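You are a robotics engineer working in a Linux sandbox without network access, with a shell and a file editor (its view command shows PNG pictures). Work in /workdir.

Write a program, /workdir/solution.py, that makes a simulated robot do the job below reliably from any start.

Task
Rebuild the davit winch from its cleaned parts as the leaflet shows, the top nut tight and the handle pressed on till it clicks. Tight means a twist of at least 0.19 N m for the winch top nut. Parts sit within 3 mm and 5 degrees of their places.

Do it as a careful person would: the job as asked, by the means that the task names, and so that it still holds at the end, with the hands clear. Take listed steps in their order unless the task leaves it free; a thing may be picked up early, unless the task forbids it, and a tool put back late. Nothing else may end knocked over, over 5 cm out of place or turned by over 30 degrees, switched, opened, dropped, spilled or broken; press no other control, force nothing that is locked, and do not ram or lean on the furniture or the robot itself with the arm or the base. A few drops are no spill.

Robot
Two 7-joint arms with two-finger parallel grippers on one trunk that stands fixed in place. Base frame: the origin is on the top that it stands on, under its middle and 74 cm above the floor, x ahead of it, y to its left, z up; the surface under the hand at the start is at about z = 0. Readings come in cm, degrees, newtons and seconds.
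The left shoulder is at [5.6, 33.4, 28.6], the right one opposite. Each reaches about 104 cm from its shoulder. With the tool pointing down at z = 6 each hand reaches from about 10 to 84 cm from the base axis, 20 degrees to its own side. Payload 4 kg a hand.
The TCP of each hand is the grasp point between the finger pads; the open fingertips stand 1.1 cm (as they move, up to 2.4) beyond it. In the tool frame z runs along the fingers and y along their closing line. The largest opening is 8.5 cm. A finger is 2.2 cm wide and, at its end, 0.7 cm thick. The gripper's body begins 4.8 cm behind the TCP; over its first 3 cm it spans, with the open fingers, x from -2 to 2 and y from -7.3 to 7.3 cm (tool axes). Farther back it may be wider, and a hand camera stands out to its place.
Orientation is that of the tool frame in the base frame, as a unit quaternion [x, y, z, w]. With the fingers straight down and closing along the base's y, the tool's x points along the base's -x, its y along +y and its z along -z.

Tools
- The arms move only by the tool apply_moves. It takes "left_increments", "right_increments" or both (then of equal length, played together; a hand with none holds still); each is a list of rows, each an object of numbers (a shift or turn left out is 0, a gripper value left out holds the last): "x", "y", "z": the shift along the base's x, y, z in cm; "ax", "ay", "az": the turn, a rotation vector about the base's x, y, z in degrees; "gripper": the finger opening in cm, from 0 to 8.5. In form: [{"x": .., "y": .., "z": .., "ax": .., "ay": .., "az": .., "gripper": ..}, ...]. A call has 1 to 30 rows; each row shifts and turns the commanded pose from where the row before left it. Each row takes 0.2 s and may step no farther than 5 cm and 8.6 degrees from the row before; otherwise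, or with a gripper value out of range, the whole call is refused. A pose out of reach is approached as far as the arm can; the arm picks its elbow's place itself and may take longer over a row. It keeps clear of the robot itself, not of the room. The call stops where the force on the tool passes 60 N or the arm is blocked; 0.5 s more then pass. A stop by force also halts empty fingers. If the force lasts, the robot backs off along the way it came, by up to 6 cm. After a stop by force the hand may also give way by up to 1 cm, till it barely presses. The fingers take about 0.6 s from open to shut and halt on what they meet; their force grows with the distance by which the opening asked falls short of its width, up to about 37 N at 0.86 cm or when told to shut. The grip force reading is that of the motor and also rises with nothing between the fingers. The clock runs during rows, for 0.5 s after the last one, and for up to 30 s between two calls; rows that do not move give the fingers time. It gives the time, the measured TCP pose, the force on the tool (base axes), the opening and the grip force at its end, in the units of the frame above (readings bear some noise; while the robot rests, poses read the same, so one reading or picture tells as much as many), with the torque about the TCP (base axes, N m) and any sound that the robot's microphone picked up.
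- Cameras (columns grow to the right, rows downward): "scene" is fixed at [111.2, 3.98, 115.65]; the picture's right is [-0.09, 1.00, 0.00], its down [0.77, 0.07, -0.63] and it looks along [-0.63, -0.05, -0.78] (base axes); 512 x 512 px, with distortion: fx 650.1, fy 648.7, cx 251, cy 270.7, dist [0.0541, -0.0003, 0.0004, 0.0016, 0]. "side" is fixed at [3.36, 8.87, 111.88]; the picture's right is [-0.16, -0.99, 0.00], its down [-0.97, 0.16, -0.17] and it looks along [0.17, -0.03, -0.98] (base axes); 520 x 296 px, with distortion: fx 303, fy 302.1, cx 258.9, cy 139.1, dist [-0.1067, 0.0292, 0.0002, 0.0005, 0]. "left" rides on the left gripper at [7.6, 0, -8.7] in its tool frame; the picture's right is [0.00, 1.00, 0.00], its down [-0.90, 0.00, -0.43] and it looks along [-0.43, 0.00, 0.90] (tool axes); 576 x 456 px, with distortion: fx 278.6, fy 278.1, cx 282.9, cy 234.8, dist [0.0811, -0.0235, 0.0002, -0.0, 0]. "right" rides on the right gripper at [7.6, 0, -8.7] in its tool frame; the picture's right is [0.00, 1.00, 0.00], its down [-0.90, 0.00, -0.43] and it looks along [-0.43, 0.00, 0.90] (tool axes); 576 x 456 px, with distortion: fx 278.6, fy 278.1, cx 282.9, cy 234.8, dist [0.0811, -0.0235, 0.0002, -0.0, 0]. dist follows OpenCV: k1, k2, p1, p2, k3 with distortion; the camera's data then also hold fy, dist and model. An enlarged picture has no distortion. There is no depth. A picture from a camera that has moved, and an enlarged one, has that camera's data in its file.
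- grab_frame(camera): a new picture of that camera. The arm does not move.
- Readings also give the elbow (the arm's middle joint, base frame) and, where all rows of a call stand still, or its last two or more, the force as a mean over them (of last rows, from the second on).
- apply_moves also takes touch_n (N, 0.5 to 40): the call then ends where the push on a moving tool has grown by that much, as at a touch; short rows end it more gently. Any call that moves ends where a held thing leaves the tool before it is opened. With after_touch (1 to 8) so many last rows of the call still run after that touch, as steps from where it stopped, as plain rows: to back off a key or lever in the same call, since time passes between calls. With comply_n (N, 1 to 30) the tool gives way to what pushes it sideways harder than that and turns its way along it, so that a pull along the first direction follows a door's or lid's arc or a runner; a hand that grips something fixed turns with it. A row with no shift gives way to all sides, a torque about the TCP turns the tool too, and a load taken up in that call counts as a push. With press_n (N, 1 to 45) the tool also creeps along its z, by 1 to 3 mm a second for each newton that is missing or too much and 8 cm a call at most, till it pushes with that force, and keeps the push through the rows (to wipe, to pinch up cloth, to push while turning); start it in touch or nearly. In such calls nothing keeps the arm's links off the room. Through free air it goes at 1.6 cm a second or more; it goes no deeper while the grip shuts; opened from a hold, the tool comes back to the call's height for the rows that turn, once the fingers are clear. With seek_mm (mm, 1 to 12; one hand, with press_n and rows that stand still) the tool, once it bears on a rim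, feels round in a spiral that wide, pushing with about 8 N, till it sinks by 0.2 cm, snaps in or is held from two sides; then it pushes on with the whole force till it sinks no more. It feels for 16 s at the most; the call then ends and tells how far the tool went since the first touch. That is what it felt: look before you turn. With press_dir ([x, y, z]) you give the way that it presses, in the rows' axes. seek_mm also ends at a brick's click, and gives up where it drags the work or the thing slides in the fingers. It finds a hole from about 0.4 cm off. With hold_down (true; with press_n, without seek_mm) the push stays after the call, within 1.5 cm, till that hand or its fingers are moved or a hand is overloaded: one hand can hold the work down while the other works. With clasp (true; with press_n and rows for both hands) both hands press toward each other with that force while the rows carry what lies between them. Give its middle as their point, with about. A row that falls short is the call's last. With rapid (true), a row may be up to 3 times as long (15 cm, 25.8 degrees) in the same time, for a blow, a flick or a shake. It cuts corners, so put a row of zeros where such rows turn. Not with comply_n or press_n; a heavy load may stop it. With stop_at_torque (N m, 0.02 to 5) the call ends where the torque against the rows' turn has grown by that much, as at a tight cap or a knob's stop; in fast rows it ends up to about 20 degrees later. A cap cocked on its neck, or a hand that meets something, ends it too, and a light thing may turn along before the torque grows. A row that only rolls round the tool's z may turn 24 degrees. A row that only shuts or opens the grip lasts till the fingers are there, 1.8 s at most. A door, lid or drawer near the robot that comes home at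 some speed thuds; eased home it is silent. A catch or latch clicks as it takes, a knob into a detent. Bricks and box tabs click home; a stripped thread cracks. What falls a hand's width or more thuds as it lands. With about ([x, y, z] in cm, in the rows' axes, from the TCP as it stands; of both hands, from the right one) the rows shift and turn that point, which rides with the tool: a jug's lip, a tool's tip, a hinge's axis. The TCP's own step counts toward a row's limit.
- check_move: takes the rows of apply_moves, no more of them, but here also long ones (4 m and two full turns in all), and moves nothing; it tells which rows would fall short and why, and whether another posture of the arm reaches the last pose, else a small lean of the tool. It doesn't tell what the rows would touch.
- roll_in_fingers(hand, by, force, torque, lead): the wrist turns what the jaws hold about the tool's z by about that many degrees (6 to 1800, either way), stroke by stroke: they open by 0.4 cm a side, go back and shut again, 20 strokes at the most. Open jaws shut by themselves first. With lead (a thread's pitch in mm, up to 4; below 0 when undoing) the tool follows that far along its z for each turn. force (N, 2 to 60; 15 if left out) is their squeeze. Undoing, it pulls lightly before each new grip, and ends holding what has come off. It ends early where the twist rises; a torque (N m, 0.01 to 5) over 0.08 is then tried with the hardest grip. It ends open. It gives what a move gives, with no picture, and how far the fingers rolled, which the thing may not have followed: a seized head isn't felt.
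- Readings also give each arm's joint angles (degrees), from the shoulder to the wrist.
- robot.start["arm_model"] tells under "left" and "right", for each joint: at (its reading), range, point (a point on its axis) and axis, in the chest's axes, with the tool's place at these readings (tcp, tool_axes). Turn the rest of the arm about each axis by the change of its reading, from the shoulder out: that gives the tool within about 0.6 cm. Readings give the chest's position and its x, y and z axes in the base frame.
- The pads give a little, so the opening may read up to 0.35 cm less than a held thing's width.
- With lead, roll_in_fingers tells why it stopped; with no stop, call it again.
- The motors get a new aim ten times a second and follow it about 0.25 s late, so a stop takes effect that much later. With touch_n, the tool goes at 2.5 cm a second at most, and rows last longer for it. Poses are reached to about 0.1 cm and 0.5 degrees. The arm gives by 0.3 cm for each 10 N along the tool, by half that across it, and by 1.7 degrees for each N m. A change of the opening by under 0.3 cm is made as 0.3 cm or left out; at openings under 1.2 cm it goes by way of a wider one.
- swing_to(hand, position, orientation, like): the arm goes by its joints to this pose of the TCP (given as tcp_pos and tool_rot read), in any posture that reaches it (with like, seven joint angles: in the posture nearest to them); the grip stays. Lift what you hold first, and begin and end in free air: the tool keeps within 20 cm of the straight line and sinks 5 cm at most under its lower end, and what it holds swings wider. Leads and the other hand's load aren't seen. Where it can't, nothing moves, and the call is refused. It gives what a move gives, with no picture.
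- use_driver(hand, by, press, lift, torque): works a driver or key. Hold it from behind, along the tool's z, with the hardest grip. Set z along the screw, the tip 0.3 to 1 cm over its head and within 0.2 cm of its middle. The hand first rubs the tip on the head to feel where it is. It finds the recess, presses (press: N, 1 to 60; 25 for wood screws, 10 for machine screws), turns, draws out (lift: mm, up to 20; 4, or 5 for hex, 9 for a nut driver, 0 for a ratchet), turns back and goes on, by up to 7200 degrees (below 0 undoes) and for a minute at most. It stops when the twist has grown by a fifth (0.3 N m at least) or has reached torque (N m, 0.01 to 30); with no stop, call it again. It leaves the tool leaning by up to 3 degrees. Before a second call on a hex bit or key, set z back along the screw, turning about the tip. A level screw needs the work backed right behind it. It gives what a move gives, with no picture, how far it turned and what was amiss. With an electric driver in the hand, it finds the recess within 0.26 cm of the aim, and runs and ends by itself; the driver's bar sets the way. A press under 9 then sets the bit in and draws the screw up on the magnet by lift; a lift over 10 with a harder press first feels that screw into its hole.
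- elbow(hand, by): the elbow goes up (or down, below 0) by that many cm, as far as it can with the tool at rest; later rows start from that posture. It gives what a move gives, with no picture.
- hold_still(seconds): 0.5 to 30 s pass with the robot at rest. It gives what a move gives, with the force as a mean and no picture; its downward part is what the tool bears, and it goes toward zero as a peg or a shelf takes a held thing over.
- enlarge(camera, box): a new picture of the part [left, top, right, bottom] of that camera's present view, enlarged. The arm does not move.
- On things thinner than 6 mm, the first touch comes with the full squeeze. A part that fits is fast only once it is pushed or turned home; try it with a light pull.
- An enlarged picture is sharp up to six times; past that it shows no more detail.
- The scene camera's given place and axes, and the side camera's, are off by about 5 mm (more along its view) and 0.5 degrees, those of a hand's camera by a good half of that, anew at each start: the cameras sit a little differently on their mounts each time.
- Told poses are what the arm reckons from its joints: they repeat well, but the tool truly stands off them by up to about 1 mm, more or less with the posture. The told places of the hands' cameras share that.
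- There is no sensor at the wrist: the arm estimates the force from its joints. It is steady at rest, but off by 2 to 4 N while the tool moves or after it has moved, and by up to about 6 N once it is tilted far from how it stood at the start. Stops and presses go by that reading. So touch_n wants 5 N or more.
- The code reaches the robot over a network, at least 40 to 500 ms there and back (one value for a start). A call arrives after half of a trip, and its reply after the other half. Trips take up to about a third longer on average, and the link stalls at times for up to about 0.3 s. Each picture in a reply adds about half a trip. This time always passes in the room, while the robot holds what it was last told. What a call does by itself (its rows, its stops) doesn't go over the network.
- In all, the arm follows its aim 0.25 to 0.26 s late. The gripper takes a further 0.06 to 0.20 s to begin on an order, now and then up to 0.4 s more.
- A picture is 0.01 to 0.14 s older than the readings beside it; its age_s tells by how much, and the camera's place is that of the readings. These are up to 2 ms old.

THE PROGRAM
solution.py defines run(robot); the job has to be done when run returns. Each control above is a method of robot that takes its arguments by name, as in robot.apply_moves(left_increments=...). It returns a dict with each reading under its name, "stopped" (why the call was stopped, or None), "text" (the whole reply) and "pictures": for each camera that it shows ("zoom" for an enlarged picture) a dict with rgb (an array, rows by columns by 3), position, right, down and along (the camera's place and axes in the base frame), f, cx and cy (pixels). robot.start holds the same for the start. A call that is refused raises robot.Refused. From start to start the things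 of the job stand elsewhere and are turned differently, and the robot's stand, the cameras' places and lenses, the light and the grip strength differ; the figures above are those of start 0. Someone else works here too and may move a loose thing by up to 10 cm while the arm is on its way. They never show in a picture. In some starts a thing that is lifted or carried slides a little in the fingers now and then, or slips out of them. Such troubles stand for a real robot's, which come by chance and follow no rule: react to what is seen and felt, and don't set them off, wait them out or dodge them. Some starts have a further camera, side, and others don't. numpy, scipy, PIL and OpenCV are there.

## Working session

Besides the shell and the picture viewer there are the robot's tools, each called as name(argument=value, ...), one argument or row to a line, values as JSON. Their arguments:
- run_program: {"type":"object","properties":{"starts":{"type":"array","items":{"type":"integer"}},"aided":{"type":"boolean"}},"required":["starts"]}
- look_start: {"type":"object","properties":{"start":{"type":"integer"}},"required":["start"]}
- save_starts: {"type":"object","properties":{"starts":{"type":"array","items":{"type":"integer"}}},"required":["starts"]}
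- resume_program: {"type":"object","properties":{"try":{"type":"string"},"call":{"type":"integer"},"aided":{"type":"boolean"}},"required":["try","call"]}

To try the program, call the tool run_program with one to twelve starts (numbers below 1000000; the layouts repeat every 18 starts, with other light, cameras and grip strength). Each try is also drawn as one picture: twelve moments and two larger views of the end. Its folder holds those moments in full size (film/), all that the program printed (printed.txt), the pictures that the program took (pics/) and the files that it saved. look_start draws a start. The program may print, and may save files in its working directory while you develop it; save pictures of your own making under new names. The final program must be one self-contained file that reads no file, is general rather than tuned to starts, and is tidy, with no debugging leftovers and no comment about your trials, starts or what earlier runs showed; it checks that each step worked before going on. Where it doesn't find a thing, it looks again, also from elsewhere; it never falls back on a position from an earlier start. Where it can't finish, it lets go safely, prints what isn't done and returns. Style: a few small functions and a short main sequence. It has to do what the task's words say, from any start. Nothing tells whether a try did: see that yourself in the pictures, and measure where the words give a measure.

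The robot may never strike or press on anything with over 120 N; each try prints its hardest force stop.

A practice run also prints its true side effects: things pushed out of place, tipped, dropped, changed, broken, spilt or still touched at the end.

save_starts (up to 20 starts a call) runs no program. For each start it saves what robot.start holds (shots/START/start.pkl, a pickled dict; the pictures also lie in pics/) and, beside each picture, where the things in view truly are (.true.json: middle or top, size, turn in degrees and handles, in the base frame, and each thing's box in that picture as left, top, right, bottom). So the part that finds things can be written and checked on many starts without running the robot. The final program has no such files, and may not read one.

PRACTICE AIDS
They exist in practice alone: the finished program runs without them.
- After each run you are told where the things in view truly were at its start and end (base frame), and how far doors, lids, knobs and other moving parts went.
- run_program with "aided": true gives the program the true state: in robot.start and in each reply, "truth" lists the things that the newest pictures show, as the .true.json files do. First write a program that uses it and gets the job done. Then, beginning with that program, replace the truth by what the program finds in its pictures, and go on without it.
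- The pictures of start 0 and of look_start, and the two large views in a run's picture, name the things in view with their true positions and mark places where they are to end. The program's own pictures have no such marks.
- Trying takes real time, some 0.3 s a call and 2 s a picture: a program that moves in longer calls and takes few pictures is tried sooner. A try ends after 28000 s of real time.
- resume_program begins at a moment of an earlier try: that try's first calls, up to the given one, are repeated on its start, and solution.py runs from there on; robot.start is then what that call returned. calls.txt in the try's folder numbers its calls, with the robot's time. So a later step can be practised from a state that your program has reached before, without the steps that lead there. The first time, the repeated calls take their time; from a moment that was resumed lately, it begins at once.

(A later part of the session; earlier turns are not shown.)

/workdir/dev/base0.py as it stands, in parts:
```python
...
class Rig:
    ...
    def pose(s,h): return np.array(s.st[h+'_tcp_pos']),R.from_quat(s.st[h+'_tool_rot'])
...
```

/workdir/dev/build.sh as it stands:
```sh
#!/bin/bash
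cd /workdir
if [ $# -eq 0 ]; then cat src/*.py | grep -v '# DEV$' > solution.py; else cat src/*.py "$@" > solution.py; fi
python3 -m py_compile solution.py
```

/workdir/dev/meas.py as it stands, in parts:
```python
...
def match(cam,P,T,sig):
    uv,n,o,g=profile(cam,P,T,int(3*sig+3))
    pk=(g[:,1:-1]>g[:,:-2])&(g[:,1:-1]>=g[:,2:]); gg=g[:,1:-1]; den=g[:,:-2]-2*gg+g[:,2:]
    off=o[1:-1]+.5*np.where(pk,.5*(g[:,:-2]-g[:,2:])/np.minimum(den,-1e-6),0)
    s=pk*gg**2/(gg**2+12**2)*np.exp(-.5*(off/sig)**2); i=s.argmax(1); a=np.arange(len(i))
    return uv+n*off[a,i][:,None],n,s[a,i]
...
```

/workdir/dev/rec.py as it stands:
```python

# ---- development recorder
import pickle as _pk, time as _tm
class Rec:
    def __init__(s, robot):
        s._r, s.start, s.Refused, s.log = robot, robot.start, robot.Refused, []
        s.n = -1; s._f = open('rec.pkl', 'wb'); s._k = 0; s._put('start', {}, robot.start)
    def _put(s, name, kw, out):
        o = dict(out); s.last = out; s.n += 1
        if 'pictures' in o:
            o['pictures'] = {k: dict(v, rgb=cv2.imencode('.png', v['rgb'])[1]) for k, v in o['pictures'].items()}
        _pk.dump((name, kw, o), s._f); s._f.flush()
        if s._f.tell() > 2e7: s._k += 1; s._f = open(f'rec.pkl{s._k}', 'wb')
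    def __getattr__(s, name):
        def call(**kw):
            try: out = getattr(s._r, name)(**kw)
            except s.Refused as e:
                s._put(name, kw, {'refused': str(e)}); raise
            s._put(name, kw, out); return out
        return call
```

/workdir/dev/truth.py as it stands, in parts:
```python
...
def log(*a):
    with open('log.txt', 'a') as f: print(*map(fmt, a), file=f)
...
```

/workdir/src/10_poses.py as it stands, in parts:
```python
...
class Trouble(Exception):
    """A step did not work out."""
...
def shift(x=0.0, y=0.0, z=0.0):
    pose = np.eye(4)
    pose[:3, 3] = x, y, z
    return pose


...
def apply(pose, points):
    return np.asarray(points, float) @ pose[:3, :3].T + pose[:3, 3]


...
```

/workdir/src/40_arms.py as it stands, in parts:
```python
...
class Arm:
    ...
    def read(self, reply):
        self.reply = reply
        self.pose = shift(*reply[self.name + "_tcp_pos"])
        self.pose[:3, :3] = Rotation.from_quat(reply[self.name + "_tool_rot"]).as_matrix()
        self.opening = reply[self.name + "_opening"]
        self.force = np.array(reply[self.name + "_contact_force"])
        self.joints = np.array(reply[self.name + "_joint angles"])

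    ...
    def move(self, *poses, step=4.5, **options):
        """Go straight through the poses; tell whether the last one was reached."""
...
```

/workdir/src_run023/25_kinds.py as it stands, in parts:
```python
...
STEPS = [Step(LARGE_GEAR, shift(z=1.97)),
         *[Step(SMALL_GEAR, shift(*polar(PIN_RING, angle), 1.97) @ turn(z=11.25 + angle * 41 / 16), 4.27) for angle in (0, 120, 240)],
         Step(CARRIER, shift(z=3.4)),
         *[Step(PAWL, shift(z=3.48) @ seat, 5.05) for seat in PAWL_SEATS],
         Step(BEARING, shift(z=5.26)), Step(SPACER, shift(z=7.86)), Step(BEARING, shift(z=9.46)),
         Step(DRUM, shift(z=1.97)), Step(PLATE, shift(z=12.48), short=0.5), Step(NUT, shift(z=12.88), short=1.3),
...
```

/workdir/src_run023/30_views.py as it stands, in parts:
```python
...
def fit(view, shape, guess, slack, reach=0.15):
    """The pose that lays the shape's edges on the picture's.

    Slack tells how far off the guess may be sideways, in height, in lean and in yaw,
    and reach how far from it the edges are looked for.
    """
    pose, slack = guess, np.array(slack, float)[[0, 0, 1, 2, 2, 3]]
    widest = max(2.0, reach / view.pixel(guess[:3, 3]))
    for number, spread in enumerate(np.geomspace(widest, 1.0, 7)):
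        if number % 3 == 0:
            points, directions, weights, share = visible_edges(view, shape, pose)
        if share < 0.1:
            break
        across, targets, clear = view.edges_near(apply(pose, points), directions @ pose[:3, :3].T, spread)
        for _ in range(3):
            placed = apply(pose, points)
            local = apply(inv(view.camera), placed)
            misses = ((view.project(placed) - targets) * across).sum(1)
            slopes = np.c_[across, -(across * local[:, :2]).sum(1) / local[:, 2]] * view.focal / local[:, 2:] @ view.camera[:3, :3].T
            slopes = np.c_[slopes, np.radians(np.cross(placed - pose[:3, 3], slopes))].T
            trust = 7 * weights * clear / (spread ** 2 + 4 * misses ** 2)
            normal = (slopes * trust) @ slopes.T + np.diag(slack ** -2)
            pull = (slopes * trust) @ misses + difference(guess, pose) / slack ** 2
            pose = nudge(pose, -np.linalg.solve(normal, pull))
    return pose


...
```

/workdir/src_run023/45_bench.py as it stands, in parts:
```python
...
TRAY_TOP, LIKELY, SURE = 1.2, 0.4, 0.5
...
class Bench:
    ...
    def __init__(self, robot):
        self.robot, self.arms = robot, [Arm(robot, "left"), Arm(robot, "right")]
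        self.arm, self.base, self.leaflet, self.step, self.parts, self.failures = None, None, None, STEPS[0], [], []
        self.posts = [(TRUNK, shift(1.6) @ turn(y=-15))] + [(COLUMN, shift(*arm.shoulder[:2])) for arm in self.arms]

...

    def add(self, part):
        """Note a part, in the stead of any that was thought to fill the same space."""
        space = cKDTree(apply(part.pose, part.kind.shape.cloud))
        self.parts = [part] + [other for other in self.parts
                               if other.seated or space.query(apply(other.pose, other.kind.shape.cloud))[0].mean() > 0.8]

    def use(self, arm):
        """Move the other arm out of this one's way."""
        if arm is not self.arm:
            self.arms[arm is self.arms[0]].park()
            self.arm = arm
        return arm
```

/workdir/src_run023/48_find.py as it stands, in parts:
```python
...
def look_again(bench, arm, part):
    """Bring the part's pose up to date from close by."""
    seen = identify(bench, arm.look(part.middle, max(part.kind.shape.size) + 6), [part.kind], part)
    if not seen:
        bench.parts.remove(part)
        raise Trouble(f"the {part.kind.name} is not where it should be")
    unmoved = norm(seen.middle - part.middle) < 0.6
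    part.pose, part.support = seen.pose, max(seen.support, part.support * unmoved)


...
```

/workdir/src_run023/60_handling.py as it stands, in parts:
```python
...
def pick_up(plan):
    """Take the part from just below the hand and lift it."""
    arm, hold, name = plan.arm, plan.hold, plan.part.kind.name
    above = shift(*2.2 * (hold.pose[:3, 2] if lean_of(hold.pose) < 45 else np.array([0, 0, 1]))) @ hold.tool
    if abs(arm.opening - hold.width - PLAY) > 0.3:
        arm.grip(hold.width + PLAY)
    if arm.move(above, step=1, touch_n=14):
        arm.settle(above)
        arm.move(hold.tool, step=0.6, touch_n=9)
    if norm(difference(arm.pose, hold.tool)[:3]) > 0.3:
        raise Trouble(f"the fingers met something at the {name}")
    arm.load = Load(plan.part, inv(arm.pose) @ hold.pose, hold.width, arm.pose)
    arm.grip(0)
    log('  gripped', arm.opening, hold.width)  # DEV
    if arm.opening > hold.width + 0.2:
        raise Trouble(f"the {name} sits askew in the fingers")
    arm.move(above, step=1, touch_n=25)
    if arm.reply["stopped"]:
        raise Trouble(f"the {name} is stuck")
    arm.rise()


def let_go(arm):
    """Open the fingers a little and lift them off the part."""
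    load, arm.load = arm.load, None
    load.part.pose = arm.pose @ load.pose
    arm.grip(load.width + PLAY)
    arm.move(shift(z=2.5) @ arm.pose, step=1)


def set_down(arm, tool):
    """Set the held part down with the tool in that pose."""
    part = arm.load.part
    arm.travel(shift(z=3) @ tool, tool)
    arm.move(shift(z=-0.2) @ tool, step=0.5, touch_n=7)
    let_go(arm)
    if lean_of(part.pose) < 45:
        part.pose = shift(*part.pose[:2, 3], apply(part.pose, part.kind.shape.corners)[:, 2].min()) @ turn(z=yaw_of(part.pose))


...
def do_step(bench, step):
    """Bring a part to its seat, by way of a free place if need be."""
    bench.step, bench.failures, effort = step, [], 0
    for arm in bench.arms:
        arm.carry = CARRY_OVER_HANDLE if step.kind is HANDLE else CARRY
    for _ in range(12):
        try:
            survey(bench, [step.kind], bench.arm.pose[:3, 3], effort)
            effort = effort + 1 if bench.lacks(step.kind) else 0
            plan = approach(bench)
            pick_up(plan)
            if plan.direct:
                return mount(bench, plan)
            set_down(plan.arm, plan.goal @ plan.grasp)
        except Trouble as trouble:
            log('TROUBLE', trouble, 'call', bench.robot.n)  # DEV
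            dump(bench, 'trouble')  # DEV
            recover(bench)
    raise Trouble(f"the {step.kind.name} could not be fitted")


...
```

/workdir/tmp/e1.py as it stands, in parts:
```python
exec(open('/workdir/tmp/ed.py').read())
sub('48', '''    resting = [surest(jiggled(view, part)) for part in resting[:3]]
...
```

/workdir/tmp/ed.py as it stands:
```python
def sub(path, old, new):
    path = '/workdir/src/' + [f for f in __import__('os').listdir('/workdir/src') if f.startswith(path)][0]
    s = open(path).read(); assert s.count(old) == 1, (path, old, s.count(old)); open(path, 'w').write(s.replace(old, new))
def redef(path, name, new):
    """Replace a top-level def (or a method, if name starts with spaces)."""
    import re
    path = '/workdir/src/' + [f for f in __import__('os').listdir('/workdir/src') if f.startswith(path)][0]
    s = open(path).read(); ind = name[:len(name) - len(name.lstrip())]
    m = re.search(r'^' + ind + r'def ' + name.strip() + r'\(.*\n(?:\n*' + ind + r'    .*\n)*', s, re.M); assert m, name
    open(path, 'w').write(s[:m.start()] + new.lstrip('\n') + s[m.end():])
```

```bash
cd /workdir && python3 - <<'E'
exec(open('tmp/ed.py').read())
sub('60','''    arm.move(shift(z=-0.2) @ tool, step=0.5, touch_n=7)
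    let_go(arm)
''','''    for _ in range(3):
        if arm.pose[2, 3] > tool[2, 3] + 0.5:
            arm.move(shift(z=-0.2) @ tool, step=0.5, touch_n=7)
    let_go(arm)
''')
E
cat > tmp/y1.py <<'E'
import glob,re,sys,numpy as np
rows=[]
for f in sorted(sum((glob.glob(f'/workdir/runs/{r}_*/log.txt') for r in sys.argv[1:]),[])):
    base=None
    for l in open(f):
        if l.startswith('calib'): base=np.array(re.findall(r'\[(.*?)\]',l)[1].split(),float)[:2]
        m=re.match(r'  found (\d+) (.*?) ([\d.]+) \[(.*?)\] lean (\d+) yaw (\S+) true (.*?) off \[(.*?)\] tilt (\d+).* ev (\S+)',l)
        if m:
            p=np.array(m[4].split(),float); off=np.array(m[8].split(),float)
            bad=m[2]!=m[7] or np.linalg.norm(off)>1.5
            rows.append((bad,f.split('/')[3][:3]+f.split('/')[3][9:],int(m[1]),m[2],float(m[3]),np.round(p-[*base,0],1),int(m[5]),m[7],round(np.linalg.norm(off),1),int(m[9]),float(m[10])))
print(len(rows),sum(r[0] for r in rows))
for r in rows:
    if r[0]: print('BAD',*r[1:])
for r in rows:
    if not r[0] and (r[6]>6 or r[4]<0.5): print('ok',*r[1:7],*r[8:])
E
python3 tmp/y1.py 022 023
```

```text
629 31
BAD 02251 73 bearing 0.44 [ 21.7 -13.9   1.8] 90 pawl 14.4 0 2.76
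BAD 02251 75 spacer 0.43 [ 19.4 -18.4   1.8] 103 drum 12.8 0 3.51
BAD 02251 82 pawl 0.4 [-18.5  19.5   0.9] 109 small gear 3.1 0 1.54
BAD 02252 73 spacer 0.48 [  3.3 -17.2   2.9] 90 drum 5.8 0 3.49
BAD 02252 323 spacer 0.5 [-11.5  51.3   1.7] 90 small gear 12.8 16 4.18
BAD 02252 340 bearing 0.4 [-42.3  16.2   2. ] 104 pawl 25.7 0 2.26
BAD 02252 347 spacer 0.55 [-35.5  50.2   1.7] 90 small gear 24.0 16 3.85
BAD 02252 348 spacer 0.66 [-29.7  50.2   1.7] 91 small gear 19.1 16 5.2
BAD 02252 351 spacer 0.6 [-39.3  49.9   1.7] 91 small gear 27.3 16 3.14
BAD 02252 352 pawl 0.6 [-25.1  50.2   0.5] 90 small gear 15.7 16 2.6
BAD 02252 354 spacer 0.59 [-21.1  50.3   1.7] 91 small gear 13.3 16 4.74
BAD 02255 69 handle 0.47 [ 5.1 -1.2  2.1] 88 pedestal 8.8 0 13.51
BAD 02255 77 spacer 0.48 [ -9.7 -18.    3. ] 100 handle 5.0 0 3.76
BAD 02255 383 spacer 0.41 [-22.3  24.1   1.7] 90 pawl 1.8 90 2.57
BAD 02255 398 spacer 0.45 [-23.   23.3   1.7] 91 pawl 1.2 90 3.07
BAD 02260 87 handle 0.41 [  6.4 -42.1   2.8] 109 top plate 10.7 0 8.95
BAD 02354 46 pawl 0.41 [14.5 40.1  0.8] 102 bearing 7.6 0 1.77
BAD 02357 71 handle 0.44 [-5.   1.   2.5] 94 pedestal 8.4 0 10.51
BAD 02359 61 pawl 0.47 [-3.2 34.8  1.8] 93 small gear 0.8 0 1.5
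BAD 02359 81 pawl 0.49 [-17.6   7.4   0.7] 107 pawl 3.1 0 2.53
BAD 02359 92 pawl 0.43 [ 14.3 -40.8   0.6] 103 top plate 10.0 0 2.06
BAD 02359 154 pawl 0.42 [ 15.5 -40.8   0.4] 103 top plate 10.6 0 1.97
BAD 02362 58 pawl 0.45 [-17.6  38.4   0.7] 108 small gear 12.2 0 2.16
BAD 02362 252 pawl 0.53 [17.9 29.2  0.5] 90 bearing 3.6 0 2.07
BAD 02362 337 pawl 0.58 [16.1 28.4  1.8] 84 spacer 10.4 0 0.82
BAD 02362 341 pawl 0.47 [18.1 29.7  0.7] 73 spacer 12.9 0 1.66
BAD 02362 361 pawl 0.44 [-17.6  38.3   0.7] 108 bearing 17.8 0 2.12
BAD 02362 376 bearing 0.88 [-11.5 -38.1   3.1] 99 handle 15.8 0 2.73
BAD 02362 396 pawl 0.44 [-17.7  38.3   0.7] 103 bearing 17.9 0 1.86
BAD 02366 47 spacer 0.49 [19.3 13.8  1.8] 104 carrier 11.2 0 4.35
BAD 02366 69 spacer 0.48 [19.3 10.3  1.8] 103 carrier 12.5 0 4.15
ok 02251 63 pawl 0.63 [-16.6  35.8   0.9] 12 1.4 18 4.76
ok 02251 302 pawl 0.53 [ 6.  25.4  2. ] 97 0.4 90 2.87
ok 02251 306 pawl 0.54 [ 5.9 25.4  1.7] 85 0.1 90 3.13
ok 02251 362 pawl 0.68 [-16.2  35.4   2. ] 8 0.2 18 5.31
ok 02251 367 pawl 0.66 [-16.3  35.4   2.1] 11 0.2 18 5.34
ok 02252 365 small gear 0.67 [-14.4  38.8   2.2] 16 0.1 16 8.26
ok 02252 370 small gear 0.75 [-14.4  38.8   2.2] 16 0.0 16 9.23
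ok 02252 661 handle 0.48 [-10.  -22.5   4.9] 0 0.0 0 14.44
ok 02255 235 carrier 0.64 [1.5 9.8 3.1] 13 0.1 13 44.23
ok 02255 239 carrier 0.68 [1.4 9.8 3.1] 13 0.1 13 39.06
ok 02255 355 pawl 0.52 [-22.2  22.7   0.5] 90 0.2 90 1.71
ok 02255 360 pawl 0.67 [-22.7  22.6   0.5] 90 0.2 90 3.02
ok 02255 368 pawl 0.69 [-22.4  22.7   0.5] 90 0.1 90 3.04
ok 02255 393 pawl 0.58 [-23.4  23.3   0.5] 90 0.0 90 2.05
ok 02255 407 pawl 0.62 [-23.4  23.3   0.5] 90 0.0 90 2.67
ok 02255 425 pawl 0.75 [-7.9 24.   1.7] 90 0.1 90 3.47
ok 02255 431 pawl 0.73 [-8.  24.   1.7] 90 0.0 90 3.39
ok 02255 538 bearing 0.66 [-1.4 19.8  2.9] 90 0.1 90 6.48
ok 02255 543 bearing 0.68 [-1.3 19.7  2.9] 90 0.1 90 7.61
ok 02258 44 bearing 0.58 [ 6.  38.   2.8] 9 0.1 9 8.81
ok 02258 59 pawl 0.73 [-19.9  36.6   0.5] 90 0.1 90 3.74
ok 02258 61 small gear 0.63 [-9.8 38.4  2.2] 13 0.2 14 7.6
ok 02258 181 small gear 0.66 [-9.6 38.6  2.2] 14 0.1 14 8.3
ok 02258 344 pawl 0.83 [-19.8  36.6   0.5] 90 0.0 90 3.37
ok 02258 359 pawl 0.71 [-9.8 28.1  1.6] 90 0.1 90 3.22
ok 02258 448 bearing 0.8 [ 6.  38.   2.7] 9 0.1 9 14.01
ok 02260 45 bearing 0.69 [12.2 38.2  2.7] 9 0.1 9 11.3
ok 02260 98 large gear 0.47 [-19.4  30.5   0.7] 0 0.1 0 9.7
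ok 02260 348 bearing 0.85 [12.2 38.2  2.7] 9 0.1 9 14.91
ok 02260 503 handle 0.49 [-10.1 -22.5   4.8] 0 0.1 0 15.53
ok 02354 48 pawl 0.52 [-5.6 36.7  1.7] 90 0.1 90 1.93
ok 02354 315 pawl 0.62 [-5.7 36.6  2. ] 88 0.3 90 2.1
ok 02354 330 pawl 0.75 [-7.8 28.2  1.7] 90 0.1 90 5.06
ok 02354 335 pawl 0.73 [-7.9 28.2  1.7] 90 0.1 90 3.34
ok 02354 583 handle 0.44 [ 0.  -7.8 19.3] 0 0.5 9 12.35
ok 02356 47 pawl 0.64 [-8.2 21.7  1.7] 90 0.0 90 3.71
ok 02356 263 pawl 0.69 [-8.1 21.7  1.7] 90 0.1 90 4.53
ok 02362 215 carrier 0.63 [7.  8.5 2.9] 10 0.1 10 43.15
ok 02362 219 carrier 0.67 [7.  8.4 2.9] 11 0.1 10 36.47
ok 02366 43 spacer 0.79 [ 9.1 37.8  2.2] 8 0.0 8 18.35
ok 02366 50 pawl 0.54 [1.5 9.3 1.7] 90 0.1 90 1.83
ok 02366 298 pawl 0.68 [1.5 9.3 1.7] 90 0.1 90 2.36
ok 02366 317 pawl 0.71 [ 6.  15.9  1.7] 90 0.0 90 4.73
ok 02366 387 spacer 0.93 [ 9.1 37.9  2.2] 8 0.1 8 22.31
```

```bash
cd /workdir && python3 - <<'E'
import glob,re,numpy as np,collections
D=collections.defaultdict(list)
for f in sorted(glob.glob('runs/02[0-3]_*/log.txt')+glob.glob('runs/01[679]_*/log.txt')):
    L=[l for l in open(f) if not l.startswith('    play')]
    for i,l in enumerate(L):
        if l.startswith('PLAN'): plan=l
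        if l.startswith('  gripped'):
            o,w=map(float,l.split()[1:3]); k=' '.join(plan.split()[1:3]); D[k].append(o-w)
            if not -0.3<o-w<0.15: print(f[5:17],plan[:95].strip(),o,w,'|',L[i+1][:70].strip())
for k,v in D.items(): print(k,len(v),np.round(np.percentile(v,[0,10,50,90,100]),2))
E
grep -n "RESULT\|TROUBLE" runs/023_start54/log.txt | tail -5 | cut -c1-220; grep -h "^RESULT" runs/02[23]_*/log.txt | python3 -c "
import sys,re,numpy as np,collections
D=collections.defaultdict(list)
for l in sys.stdin:
    m=re.match(r'RESULT \d+ (.*?) \[(.*?)\]',l); v=np.array(m[2].split(),float); D[m[1]].append((np.hypot(*v[:2]),v[2]))
for k,v in D.items(): v=np.array(v); print(k,len(v),np.sort(v[:,0])[-4:].round(2),np.sort(v[:,1])[-3:])"
```

```text
direct large 25 [-0.29 -0.28 -0.26 -0.21 -0.21]
direct small 88 [-0.3  -0.29 -0.22 -0.2  -0.19]
direct carrier 30 [-0.16 -0.05 -0.04 -0.04 -0.02]
direct pawl 73 [-0.02 -0.02 -0.01  0.    0.02]
aside pawl 54 [-0.08 -0.03  0.02  0.03  0.05]
direct bearing 57 [-0.13 -0.13 -0.05  0.    0.01]
direct spacer 22 [-0.14 -0.14 -0.06 -0.02  0.  ]
direct drum 23 [-0.13 -0.09 -0.05 -0.03 -0.02]
direct top 45 [-0.21 -0.2  -0.07  0.01  0.01]
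aside handle 5 [-0.04 -0.04 -0.03 -0.01  0.01]
direct handle 22 [-0.08 -0.05 -0.04 -0.03 -0.03]
aside small 5 [-0.29 -0.28 -0.24 -0.23 -0.22]
aside large 8 [-0.3  -0.29 -0.26 -0.21 -0.21]
aside top 3 [-0.11 -0.09 -0.03  0.01  0.02]
aside spacer 1 [-0.01 -0.01 -0.01 -0.01 -0.01]
aside bearing 2 [-0.04 -0.03 -0.01  0.01  0.02]
aside drum 1 [-0.11 -0.11 -0.11 -0.11 -0.11]
475:RESULT 500 top plate [-0.03  0.01  0.01  0.06 -0.02 -0.63] true top plate off [-0.03  0.07 -0.01] tilt 0 yaw -91.0
503:RESULT 527 top nut [ -0.04  -0.04   0.05   0.07  -0.05 177.91] true top nut off [-0.04  0.02  0.03] tilt 0 yaw -30.0
551:RESULT 576 handle [-0.06 -0.33  0.01 -0.05 -0.05  0.26] true handle off [0.07 0.15 0.42] tilt 9 yaw -90.0
552:TROUBLE the handle does not sit right call 576
576:RESULT 600 handle [-0.03  0.01 -0.    0.22  0.25  0.1 ] true handle off [-0.    0.07 -0.03] tilt 0 yaw -90.0
large gear 12 [0.1  0.11 0.12 0.17] [0.01 0.01 0.02]
small gear 36 [0.13 0.14 0.14 0.19] [0.02 0.02 0.02]
carrier 12 [0.1  0.1  0.1  0.11] [-0.   -0.    0.02]
pawl 35 [0.16 0.16 0.16 0.17] [0.01 0.01 0.01]
bearing 22 [0.09 0.09 0.11 0.16] [0.03 0.03 0.03]
spacer 11 [0.1  0.12 0.12 0.15] [0.06 0.06 0.06]
drum 11 [0.13 0.14 0.23 0.27] [0.01 0.02 0.06]
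top plate 11 [0.1  0.14 0.15 0.16] [0.04 0.04 0.05]
top nut 11 [0.1  0.1  0.12 0.13] [0.05 0.05 0.06]
handle 12 [0.06 0.1  0.11 0.34] [-0.    0.01  0.01]
```

```bash
cd /workdir && sed -n 520,580p runs/023_start54/log.txt | cut -c1-190; grep -h "RESULT.*drum" runs/02[23]_*/log.txt | cut -c1-150
```

```text
    play left 1 {} 1357.80 [ 33.57 -29.13   4.22] [ 0.8  0.6 -0.4] 2.48 None 
    play left 3 {} 1358.90 [ 33.52 -29.11   6.51] [ 0.5  1.  -1.4] 2.48 None 
PLAN direct handle right 2.61 [ 33.53 -30.43   4.87] tilt 0 w 1.72 yaw -90 -90 [ 35.6  -15.04  18.34] call 546 t 1320.90
    play left 30 {} 1365.70 [21.49 69.44 35.93] [ 0.   1.4 -2.3] 2.48 None 
    play left 3 {} 1366.80 [20.06 77.96 36.  ] [-0.4  0.4 -1.6] 2.48 None 
    play right 27 {} 1372.80 [ 33.52 -29.38   9.91] [ 0.9  0.1 -1.3] 4.20 None 
    play right 1 {} 1374.20 [ 33.51 -29.49   9.98] [ 1.4  0.7 -1.4] 2.52 None 
  found 553 handle 0.65 [ 33.52 -30.29   4.84] lean 0 yaw -90 true handle off [ 0.02  0.01 -0.06] tilt 0 yaw -90.0 | handle:0.65 handle:0.59 handleL:0.46 ev 23.81
    play right 4 {'touch_n': 14} 1379.80 [ 33.53 -29.27   6.04] [-1.5  0.6  0.1] 2.52 None 
    play right 1 {} 1380.60 [ 33.58 -29.36   6.15] [-1.9  0.1 -0.8] 2.52 None 
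    play right 1 {} 1381.30 [ 33.49 -29.23   6.02] [-1.4 -0.6 -0.7] 2.52 None 
    play right 1 {} 1382.10 [ 33.59 -29.37   6.13] [-2.  -0.4 -1.9] 2.52 None 
    play right 1 {} 1382.80 [ 33.46 -29.36   6.13] [-1.1 -1.  -1.4] 2.52 None 
    play right 4 {'touch_n': 9} 1384.20 [ 33.57 -29.2    3.83] [ 0.1 -1.1 -0.8] 2.52 None 
    play right 1 {} 1385.20 [ 33.57 -29.24   3.84] [ 0.4 -1.6  0.1] 1.68 None 
  gripped 1.68 1.72
    play right 3 {'touch_n': 25} 1386.70 [ 33.53 -29.26   6.13] [-0.8  0.7 -3.7] 1.68 None 
    play right 6 {} 1389.20 [ 33.53 -29.29  28.96] [-0.7  0.5 -2.6] 1.68 None 
    play right 7 {} 1391.40 [ 35.62 -14.89  20.84] [ 0.3 -1.6 -1.8] 1.68 None 
  held 566 handle 0.56 [-0.01  0.05 -0.01  0.58  1.76 -0.04] true handle off [ 0.07 -0.02 -0.18] tilt 0 yaw -90.0
  base [-0.01  0.04  0.01  0.01 -0.   -0.15] 0.73
    play right 1 {} 1393.30 [ 35.6  -15.    20.28] [ 0.8 -0.5 -2.5] 1.68 None 
    play right 1 {} 1394.10 [ 35.5  -14.9   20.26] [ 0.9 -0.5 -2.1] 1.68 None 
    play right 1 {} 1394.80 [ 35.61 -14.9   20.34] [ 0.5  0.2 -2.4] 1.68 None 
    play right 1 {} 1395.60 [ 35.49 -14.88  20.26] [ 0.4  0.1 -2.3] 1.68 None 
    play right 5 {'touch_n': 14} 1397.20 [ 35.49 -14.96  18.21] [-1.7 -1.8  4.6] 1.68 None 
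  lowered [-0.06 -0.04 -0.16  0.2   0.13  0.07] [-1.7 -1.8  4.6]
    play right 1 {} 1399.00 [ 35.49 -14.98  18.14] [0.9 0.3 0.3] 2.48 None 
    play right 3 {} 1400.20 [ 35.59 -14.96  20.59] [ 0.1  0.1 -3.4] 2.48 None 
    play right 1 {} 1401.10 [ 35.61 -14.97  24.5 ] [ 0.7 -0.3 -0.3] 2.48 None 
  found 576 handle 0.54 [ 35.57 -16.35  19.32] lean 0 yaw -90 true handle off [0.07 0.15 0.42] tilt 9 yaw -90.0 | handleL:0.47 handle:0.54 handleL:0.34 ev 18.78
RESULT 576 handle [-0.06 -0.33  0.01 -0.05 -0.05  0.26] true handle off [0.07 0.15 0.42] tilt 9 yaw -90.0
TROUBLE the handle does not sit right call 576
    play right 2 {} 1406.60 [ 35.59 -14.94  29.1 ] [1.9 0.1 0. ] 2.48 None 
PLAN direct handle left 1.62 [ 35.57 -16.35  19.32] tilt 0 w 1.72 yaw -90 -90 [ 35.6  -15.04  18.34] call 577 t 1366.80
    play right 23 {} 1412.50 [ 20.01 -78.    36.08] [-0.1  0.2 -3.1] 2.48 None 
    play left 27 {} 1418.50 [ 35.57 -15.25  24.32] [-2.   2.2 -1.6] 2.48 None 
    play left 1 {} 1419.40 [ 35.57 -15.23  24.34] [-2.1  2.  -1.6] 2.48 None 
  found 583 handle 0.44 [ 35.61 -16.33  19.32] lean 0 yaw -90 true handle off [0.11 0.17 0.42] tilt 9 yaw -90.0 | handle:0.44 handleL:0.41 handleL:0.38 ev 12.35
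    play left 4 {'touch_n': 14} 1424.90 [ 35.62 -15.39  20.5 ] [-0.5  2.7 -0.5] 2.48 None 
    play left 1 {} 1425.60 [ 35.62 -15.39  20.63] [-0.3  2.4 -0.9] 2.48 None 
    play left 4 {'touch_n': 9} 1427.10 [ 35.61 -15.33  18.33] [ 0.2  0.8 -0.6] 2.48 None 
    play left 1 {} 1428.80 [ 35.59 -15.34  18.36] [ 0.5 -0.4  0.3] 1.64 None 
  gripped 1.64 1.72
    play left 3 {'touch_n': 25} 1431.00 [ 35.59 -15.26  20.46] [-0.5  1.  -1.2] 1.64 None 
    play left 2 {} 1431.90 [ 35.6  -15.31  29.07] [ 0.6  2.4 -3.2] 1.64 None 
    play left 3 {} 1433.10 [ 35.6  -15.03  20.94] [-0.4  2.2 -2.8] 1.64 None 
  held 593 handle 0.55 [ 0.01  0.34  0.73  9.84  0.36 -0.52] true handle off [ 0.03 -0.02 -0.25] tilt 9 yaw -90.0
  base [ 0.01  0.01  0.01  0.01 -0.   -0.  ] 0.71
    play left 2 {} 1435.80 [ 35.68 -14.89  20.71] [ 0.5  1.6 -2.3] 1.64 None 
    play left 5 {'touch_n': 14} 1437.40 [ 35.63 -14.97  18.59] [0.  0.9 0.5] 1.64 None 
  lowered [-0.01 -0.06 -0.13  0.22  0.24  0.1 ] [0.  0.9 0.5]
    play left 1 {} 1439.20 [ 35.62 -14.95  18.57] [ 0.2  1.4 -1.8] 2.48 None 
    play left 3 {} 1440.30 [ 35.66 -14.93  20.95] [ 0.4  1.9 -2. ] 2.48 None 
    play left 1 {} 1441.20 [ 35.64 -14.99  24.98] [-1.5  1.9 -0.1] 2.48 None 
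  found 600 handle 0.56 [ 35.6  -16.03  19.27] lean 0 yaw -90 true handle off [-0.    0.07 -0.03] tilt 0 yaw -90.0 | handle:0.56 handleL:0.41 handleL:0.34 ev 17.64
RESULT 600 handle [-0.03  0.01 -0.    0.22  0.25  0.1 ] true handle off [-0.    0.07 -0.03] tilt 0 yaw -90.0
    play left 1 {} 1446.80 [ 35.64 -14.98  24.94] [-1.5  1.8 -0.5] 0.00 None 
    play left 5 {} 1448.50 [35.6  -8.44 21.14] [ 0.5  2.6 -1.9] 0.00 None 
    play left 1 {} 1449.40 [35.6  -8.57 21.15] [ 1.1  3.3 -2.7] 0.00 None 
    play left 28 {'touch_n': 25} 1452.90 [35.58 -8.61 19.62] [0.4 3.1 0.6] 0.00 stopped in row 15 (left hand): the force on the tool changed by as much as was asked; the commanded pose now l
RESULT 551 drum [ 0.05 -0.05  0.01 -0.01 -0.05 -0.05] true drum off [0.05 0.02 0.01] tilt 0 yaw -88.0
RESULT 601 drum [ 0.04  0.04 -0.02  0.27  0.04 -1.17] true drum off [-0.06  0.   -0.02] tilt 0 yaw -89.0
RESULT 411 drum [  0.12  -0.04  -0.01  -0.22   0.51 179.32] true drum off [ 0.03  0.01 -0.01] tilt 0 yaw -92.0
RESULT 604 drum [   0.05    0.27   -0.      0.09    0.05 -175.11] true drum off [ 0.14  0.19 -0.  ] tilt 0 yaw -162.0
RESULT 490 drum [  0.06  -0.06  -0.01  -0.26   0.16 178.87] true drum off [-0.06 -0.03 -0.01] tilt 0 yaw 171.0
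RESULT 443 drum [   0.1    -0.     -0.04    0.22   -0.4  -179.17] true drum off [ 0.01  0.05 -0.04] tilt 0 yaw -95.0
RESULT 474 drum [  0.02   0.09   0.02  -0.11  -0.16 178.24] true drum off [0.01 0.04 0.02] tilt 0 yaw -91.0
RESULT 505 drum [   0.11    0.09    0.06    0.1    -0.08 -178.45] true drum off [0.05 0.   0.06] tilt 0 yaw -92.0
RESULT 397 drum [   0.16   -0.16   -0.03    0.64   -1.05 -175.93] true drum off [ 0.1  -0.11 -0.03] tilt 0 yaw -93.0
RESULT 501 drum [-0.    0.07  0.01 -0.24 -0.1   0.37] true drum off [ 0.02 -0.04  0.01] tilt 0 yaw -6.0
RESULT 450 drum [ 0.08 -0.05 -0.01  0.   -0.1   2.72] true drum off [-0.04 -0.07 -0.01] tilt 0 yaw -88.0
```

```bash
cd /workdir && python3 - <<'E'
exec(open('tmp/ed.py').read())
sub('45','''        self.arm, self.base, self.leaflet, self.step, self.parts, self.failures = None, None, None, STEPS[0], [], []
''','''        self.arm, self.base, self.leaflet, self.step = None, None, None, STEPS[0]
        self.parts, self.refuted, self.failures = [], [], []
''')
redef('45','    add','''
    def add(self, part):
        """Note a part, in the stead of any that was thought to fill the same space.

        It counts for less where a close look has found nothing before.
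        """
        part.support *= 0.85 ** sum(other.kind is part.kind and norm(other.middle - part.middle) < 2 for other in self.refuted)
        space = cKDTree(apply(part.pose, part.kind.shape.cloud))
        if part.support > LIKELY:
            self.parts = [part] + [other for other in self.parts
                                   if other.seated or space.query(apply(other.pose, other.kind.shape.cloud))[0].mean() > 0.8]
''')
sub('48','''        bench.parts.remove(part)
        raise Trouble(f"the {part.kind.name} is not where''','''        bench.parts.remove(part)
        bench.refuted.append(part)
        raise Trouble(f"the {part.kind.name} is not where''')
sub('60','''    if arm.opening > hold.width + 0.2:
''','''    if not -0.5 < arm.opening - hold.width < 0.2:
''')
sub('60','for _ in range(12):','for _ in range(16):')
E
dev/build.sh dev/rec.py dev/truth.py
```

```text
(no output)
```

run_program(
  starts=[80,61,63,64,65,67],
)

```text
start 80: the program ran to its end; ended at 1819 s after 877 calls; force stops 0; side effects: none; picture: runs/028_start80/film.png
truly, at the start (base frame, cm): large winch gear middle [25.6, 15.4, 1.9], turned -90.0 degrees; small winch gear middle [24.3, 29.4, 1.9], turned -108.0 degrees; small winch gear middle [31.3, 26.9, 1.9], turned 121.0 degrees; small winch gear middle [28.4, 33.2, 1.9], turned -67.0 degrees; gear carrier middle [42.4, 16.6, 2.2], turned 83.0 degrees; winch pawl middle [48.7, 6.5, 1.9], turned 102.0 degrees; winch pawl middle [31.5, 37.4, 1.9], turned -152.0 degrees; winch pawl middle [-1.0, 32.5, 0.7], turned 21.0 degrees; roller bearing middle [55.4, 33.6, 1.3], turned -53.0 degrees; bearing spacer middle [42.5, 24.9, 2.0], turned -171.0 degrees; roller bearing middle [42.6, 37.4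, 2.5], turned -125.0 degrees; winch drum middle [42.7, -15.8, 6.4], turned 85.0 degrees; winch top plate middle [45.6, -30.6, 2.3], turned -90.0 degrees; winch top nut middle [54.9, -28.9, 0.6], turned -143.0 degrees; winch handle middle [25.6, -21.1, 4.9], turned -90.0 degrees; winch pedestal middle [35.6, 1.4, 9.1], turned -90.0 degrees
truly, at the end (base frame, cm): large winch gear middle [35.6, 1.4, 3.9], turned -105.0 degrees; small winch gear middle [38.8, 1.4, 3.9], turned -109.0 degrees; small winch gear middle [34.0, -1.4, 3.9], turned 123.0 degrees; small winch gear middle [34.0, 4.2, 3.9], turned -162.0 degrees; gear carrier middle [35.6, 1.4, 5.6], turned 30.0 degrees; winch pawl middle [32.3, 1.5, 5.8], turned -91.0 degrees; winch pawl middle [37.3, 4.2, 5.8], turned 150.0 degrees; winch pawl middle [37.1, -1.5, 5.8], turned 31.0 degrees; roller bearing middle [35.6, 1.4, 12.0], turned -56.0 degrees; bearing spacer middle [35.6, 1.4, 9.9], turned -157.0 degrees; roller bearing middle [35.6, 1.4, 7.8], turned -113.0 degrees; winch drum middle [35.7, 1.4, 8.4], turned 83.0 degrees; winch top plate middle [35.6, 1.4, 13.9], turned -90.0 degrees; winch top nut middle [35.6, 1.4, 14.7], turned 162.0 degrees; winch handle middle [35.6, -6.1, 19.2], turned -90.0 degrees
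The winch is rebuilt: the top nut is tight and the handle has clicked.

start 61: the program ran to its end; ended at 1344 s after 607 calls; force stops 0; side effects: none; picture: runs/028_start61/film.png
truly, at the start (base frame, cm): large winch gear middle [16.1, 30.7, 0.7], turned 65.0 degrees; small winch gear middle [16.8, 10.5, 0.7], turned 5.0 degrees; small winch gear middle [23.9, 37.9, 1.9], turned -124.0 degrees; small winch gear middle [15.8, 25.0, 0.7], turned -151.0 degrees; gear carrier middle [44.1, 17.9, 2.2], turned -78.0 degrees; winch pawl middle [33.7, 16.2, 1.9], turned -20.0 degrees; winch pawl middle [16.1, -1.6, 0.5], turned 78.0 degrees; winch pawl middle [26.6, 38.1, 1.9], turned 148.0 degrees; roller bearing middle [43.0, 28.7, 2.5], turned -27.0 degrees; bearing spacer middle [38.4, 38.4, 2.0], turned -137.0 degrees; roller bearing middle [46.6, 35.4, 2.5], turned -90.0 degrees; winch drum middle [43.1, -17.6, 6.4], turned -90.0 degrees; winch top plate middle [45.6, -30.6, 2.3], turned -90.0 degrees; winch top nut middle [37.0, -26.1, 1.8], turned 31.0 degrees; winch handle middle [25.6, -21.1, 4.9], turned -90.0 degrees; winch pedestal middle [35.6, 1.4, 9.1], turned -90.0 degrees
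truly, at the end (base frame, cm): large winch gear middle [35.6, 1.4, 3.9], turned -92.0 degrees; small winch gear middle [34.0, -1.4, 3.9], turned 12.0 degrees; small winch gear middle [34.0, 4.2, 3.9], turned -19.0 degrees; small winch gear middle [38.9, 1.4, 3.9], turned 153.0 degrees; gear carrier middle [35.5, 1.4, 5.6], turned -90.0 degrees; winch pawl middle [32.2, 1.4, 5.8], turned -91.0 degrees; winch pawl middle [37.1, -1.5, 5.8], turned 30.0 degrees; winch pawl middle [37.3, 4.2, 5.8], turned 150.0 degrees; roller bearing middle [35.6, 1.4, 12.0], turned 37.0 degrees; bearing spacer middle [35.6, 1.4, 9.9], turned -135.0 degrees; roller bearing middle [35.6, 1.4, 7.8], turned -120.0 degrees; winch drum middle [35.7, 1.5, 8.4], turned -86.0 degrees; winch top plate middle [35.6, 1.4, 13.9], turned -90.0 degrees; winch top nut middle [35.6, 1.4, 14.7], turned -20.0 degrees; winch handle middle [35.6, -6.1, 19.2], turned -90.0 degrees
The winch is rebuilt: the top nut is tight and the handle has clicked.

start 63: the program ran to its end; ended at 1499 s after 377 calls; force stops 1, the hardest at 166 N; side effects: none; picture: runs/028_start63/film.png
truly, at the start (base frame, cm): large winch gear middle [15.9, 18.7, 0.7], turned -124.0 degrees; small winch gear middle [25.3, 39.4, 1.9], turned 89.0 degrees; small winch gear middle [16.3, 31.8, 0.7], turned -92.0 degrees; small winch gear middle [29.9, 36.8, 1.9], turned -166.0 degrees; gear carrier middle [44.1, 22.9, 2.2], turned -78.0 degrees; winch pawl middle [33.7, 21.2, 1.9], turned -20.0 degrees; winch pawl middle [24.1, 43.7, 1.9], turned -36.0 degrees; winch pawl middle [17.0, 25.1, 0.7], turned 69.0 degrees; roller bearing middle [45.6, 33.4, 2.5], turned -90.0 degrees; bearing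 spacer middle [35.1, 43.0, 2.0], turned 14.0 degrees; roller bearing middle [47.6, 43.8, 2.5], turned 57.0 degrees; winch drum middle [43.1, -12.6, 6.4], turned -90.0 degrees; winch top plate middle [45.6, -25.6, 2.3], turned -90.0 degrees; winch top nut middle [37.6, -25.6, 1.8], turned 159.0 degrees; winch handle middle [25.6, -16.1, 4.9], turned -90.0 degrees; winch pedestal middle [35.6, 6.4, 9.1], turned -90.0 degrees
truly, at the end (base frame, cm): large winch gear middle [15.9, 18.7, 0.7], turned -124.0 degrees; small winch gear middle [25.3, 39.4, 1.9], turned 89.0 degrees; small winch gear middle [24.3, 29.6, 1.9], turned -70.0 degrees; small winch gear middle [29.9, 36.8, 1.9], turned -166.0 degrees; gear carrier middle [40.3, -9.6, 4.9], turned -58.0 degrees; winch pawl middle [31.6, 24.3, 1.9], turned 132.0 degrees; winch pawl middle [24.1, 43.7, 1.9], turned -36.0 degrees; winch pawl middle [17.0, 25.1, 0.7], turned 69.0 degrees; roller bearing middle [45.6, 33.4, 2.5], turned -90.0 degrees; bearing spacer middle [35.1, 43.0, 2.0], turned 14.0 degrees; roller bearing middle [47.6, 43.8, 2.5], turned 57.0 degrees; winch drum middle [33.7, -8.7, 6.4], turned -92.0 degrees; winch top plate middle [45.6, -25.6, 2.3], turned -90.0 degrees; winch top nut middle [37.6, -25.6, 1.8], turned 159.0 degrees; winch handle middle [14.1, -20.6, 1.9], turned -15.0 degrees
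Stopped: the large gear could not be fitted. Not fitted: large gear, small gear, small gear, small gear, carrier, pawl, pawl, pawl, bearing, spacer, bearing, drum, top plate, top nut, handle.

start 64: the program ran to its end; ended at 1704 s after 714 calls; force stops 0; side effects: none; picture: runs/028_start64/film.png
truly, at the start (base frame, cm): large winch gear middle [30.8, 36.5, 1.9], turned 112.0 degrees; small winch gear middle [16.4, 40.0, 0.7], turned 154.0 degrees; small winch gear middle [30.0, 43.8, 1.9], turned 23.0 degrees; small winch gear middle [16.2, 8.7, 0.7], turned 39.0 degrees; gear carrier middle [44.1, 22.9, 2.2], turned -78.0 degrees; winch pawl middle [33.7, 21.2, 1.9], turned -20.0 degrees; winch pawl middle [19.5, 39.2, 2.2], turned -147.0 degrees; winch pawl middle [16.7, 19.0, 0.7], turned -125.0 degrees; roller bearing middle [41.0, 36.3, 2.5], turned 141.0 degrees; bearing spacer middle [38.6, 40.4, 2.0], turned -90.0 degrees; roller bearing middle [46.9, 39.1, 2.5], turned 86.0 degrees; winch drum middle [43.1, -12.6, 6.4], turned -90.0 degrees; winch top plate middle [45.6, -25.6, 2.3], turned -90.0 degrees; winch top nut middle [55.0, -27.2, 0.6], turned -4.0 degrees; winch handle middle [25.6, -16.1, 4.9], turned -90.0 degrees; winch pedestal middle [35.6, 6.4, 9.1], turned -90.0 degrees
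truly, at the end (base frame, cm): large winch gear middle [35.6, 6.4, 3.9], turned 96.0 degrees; small winch gear middle [34.0, 3.6, 3.9], turned 124.0 degrees; small winch gear middle [38.8, 6.4, 3.9], turned 49.0 degrees; small winch gear middle [34.0, 9.2, 3.9], turned 154.0 degrees; gear carrier middle [35.6, 6.4, 5.6], turned -90.0 degrees; winch pawl middle [37.4, 9.2, 5.8], turned 150.0 degrees; roller bearing middle [35.6, 6.4, 7.8], turned 127.0 degrees; bearing spacer middle [35.6, 6.4, 9.9], turned -120.0 degrees; roller bearing middle [35.6, 6.4, 12.0], turned 90.0 degrees; winch drum middle [35.6, 6.4, 8.4], turned -96.0 degrees; winch top plate middle [35.6, 6.4, 13.9], turned -91.0 degrees; winch top nut middle [35.6, 6.4, 14.8], turned 78.0 degrees; winch handle middle [35.6, -1.1, 19.2], turned -90.0 degrees
truly, parts that move: watermaker seacock turns from 0 (shut) to 90 (open) degrees: -0 at the start, -0 to -0 on the way, -0 at the end
The winch is rebuilt: the top nut is tight and the handle has clicked.

start 65: the program ran to its end; ended at 1492 s after 718 calls; force stops 0; side effects: none; picture: runs/028_start65/film.png
truly, at the start (base frame, cm): large winch gear middle [25.0, 9.0, 1.9], turned -90.0 degrees; small winch gear middle [47.0, 28.9, 2.4], turned 55.0 degrees; small winch gear middle [28.0, 31.9, 1.9], turned 72.0 degrees; small winch gear middle [23.7, 28.9, 2.4], turned 102.0 degrees; gear carrier middle [43.5, 11.5, 2.2], turned -78.0 degrees; winch pawl middle [33.1, 9.8, 1.9], turned -20.0 degrees; winch pawl middle [27.5, 28.1, 1.9], turned -162.0 degrees; winch pawl middle [33.0, 23.3, 1.9], turned 30.0 degrees; roller bearing middle [42.3, 29.4, 2.5], turned -141.0 degrees; bearing spacer middle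 [54.6, 26.6, 0.8], turned 56.0 degrees; roller bearing middle [33.1, 32.4, 2.5], turned 101.0 degrees; winch drum middle [42.5, -24.0, 6.4], turned -90.0 degrees; winch top plate middle [45.0, -37.0, 2.3], turned -90.0 degrees; winch top nut middle [55.3, -30.8, 0.6], turned 51.0 degrees; winch handle middle [25.0, -27.5, 4.9], turned -90.0 degrees; winch pedestal middle [35.0, -5.0, 9.1], turned -90.0 degrees
truly, at the end (base frame, cm): large winch gear middle [35.0, -5.0, 3.9], turned 38.0 degrees; small winch gear middle [33.4, -2.2, 3.9], turned -139.0 degrees; small winch gear middle [38.3, -5.0, 3.9], turned -176.0 degrees; small winch gear middle [33.3, -7.8, 3.9], turned 161.0 degrees; gear carrier middle [35.0, -5.0, 5.6], turned -90.0 degrees; winch pawl middle [31.7, -4.9, 5.8], turned -91.0 degrees; winch pawl middle [36.6, -7.9, 5.8], turned 31.0 degrees; winch pawl middle [36.8, -2.2, 5.8], turned 150.0 degrees; roller bearing middle [35.0, -5.0, 7.8], turned -126.0 degrees; bearing spacer middle [35.0, -5.0, 9.9], turned 38.0 degrees; roller bearing middle [35.0, -5.0, 12.0], turned 24.0 degrees; winch drum middle [35.1, -5.0, 8.4], turned -18.0 degrees; winch top plate middle [35.0, -5.0, 13.9], turned -90.0 degrees; winch top nut middle [35.0, -5.0, 14.7], turned -19.0 degrees; winch handle middle [34.9, -12.5, 19.2], turned -91.0 degrees
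The winch is rebuilt: the top nut is tight and the handle has clicked.

start 67: the program ran to its end; ended at 1276 s after 589 calls; force stops 0; side effects: none; picture: runs/028_start67/film.png
truly, at the start (base frame, cm): large winch gear middle [10.6, 6.7, 0.7], turned 122.0 degrees; small winch gear middle [27.3, 32.3, 1.9], turned 115.0 degrees; small winch gear middle [10.9, 23.1, 0.7], turned -80.0 degrees; small winch gear middle [16.0, 29.9, 1.9], turned 129.0 degrees; gear carrier middle [40.5, 17.1, 2.2], turned -87.0 degrees; winch pawl middle [28.7, 11.2, 1.9], turned -20.0 degrees; winch pawl middle [20.2, 34.7, 1.9], turned 10.0 degrees; winch pawl middle [15.8, 19.5, 1.9], turned -145.0 degrees; roller bearing middle [35.0, 28.5, 2.5], turned 153.0 degrees; bearing spacer middle [35.0, 32.5, 2.0], turned 8.0 degrees; roller bearing middle [42.0, 33.8, 2.5], turned 1.0 degrees; winch drum middle [38.1, -22.6, 6.4], turned -90.0 degrees; winch top plate middle [40.6, -35.6, 2.3], turned -90.0 degrees; winch top nut middle [30.6, -30.5, 1.8], turned 75.0 degrees; winch handle middle [20.6, -26.1, 4.9], turned -90.0 degrees; winch pedestal middle [30.6, -3.6, 9.1], turned -90.0 degrees
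truly, at the end (base frame, cm): large winch gear middle [30.6, -3.6, 3.9], turned 124.0 degrees; gear carrier middle [30.6, -3.6, 5.6], turned -90.0 degrees; roller bearing middle [30.6, -3.6, 7.8], turned 150.0 degrees; bearing spacer middle [30.6, -3.6, 9.9], turned 22.0 degrees; roller bearing middle [30.6, -3.6, 12.0], turned -1.0 degrees; winch drum middle [30.7, -3.6, 8.4], turned -89.0 degrees; winch top plate middle [30.6, -3.6, 13.9], turned -91.0 degrees; winch top nut middle [30.6, -3.6, 14.7], turned 18.0 degrees; winch handle middle [30.6, -11.1, 19.2], turned -90.0 degrees; watermaker pressure knob middle [54.8, -76.0, 39.0], turned to 0.0 degrees (shut 0.0, open 180.0)
truly, parts that move: watermaker pressure knob turns from 0 (shut) to 180 (open) degrees: 0 at the start, 0 to 0 on the way, 0 at the end
The winch is rebuilt: the top nut is tight and the handle has clicked.
```

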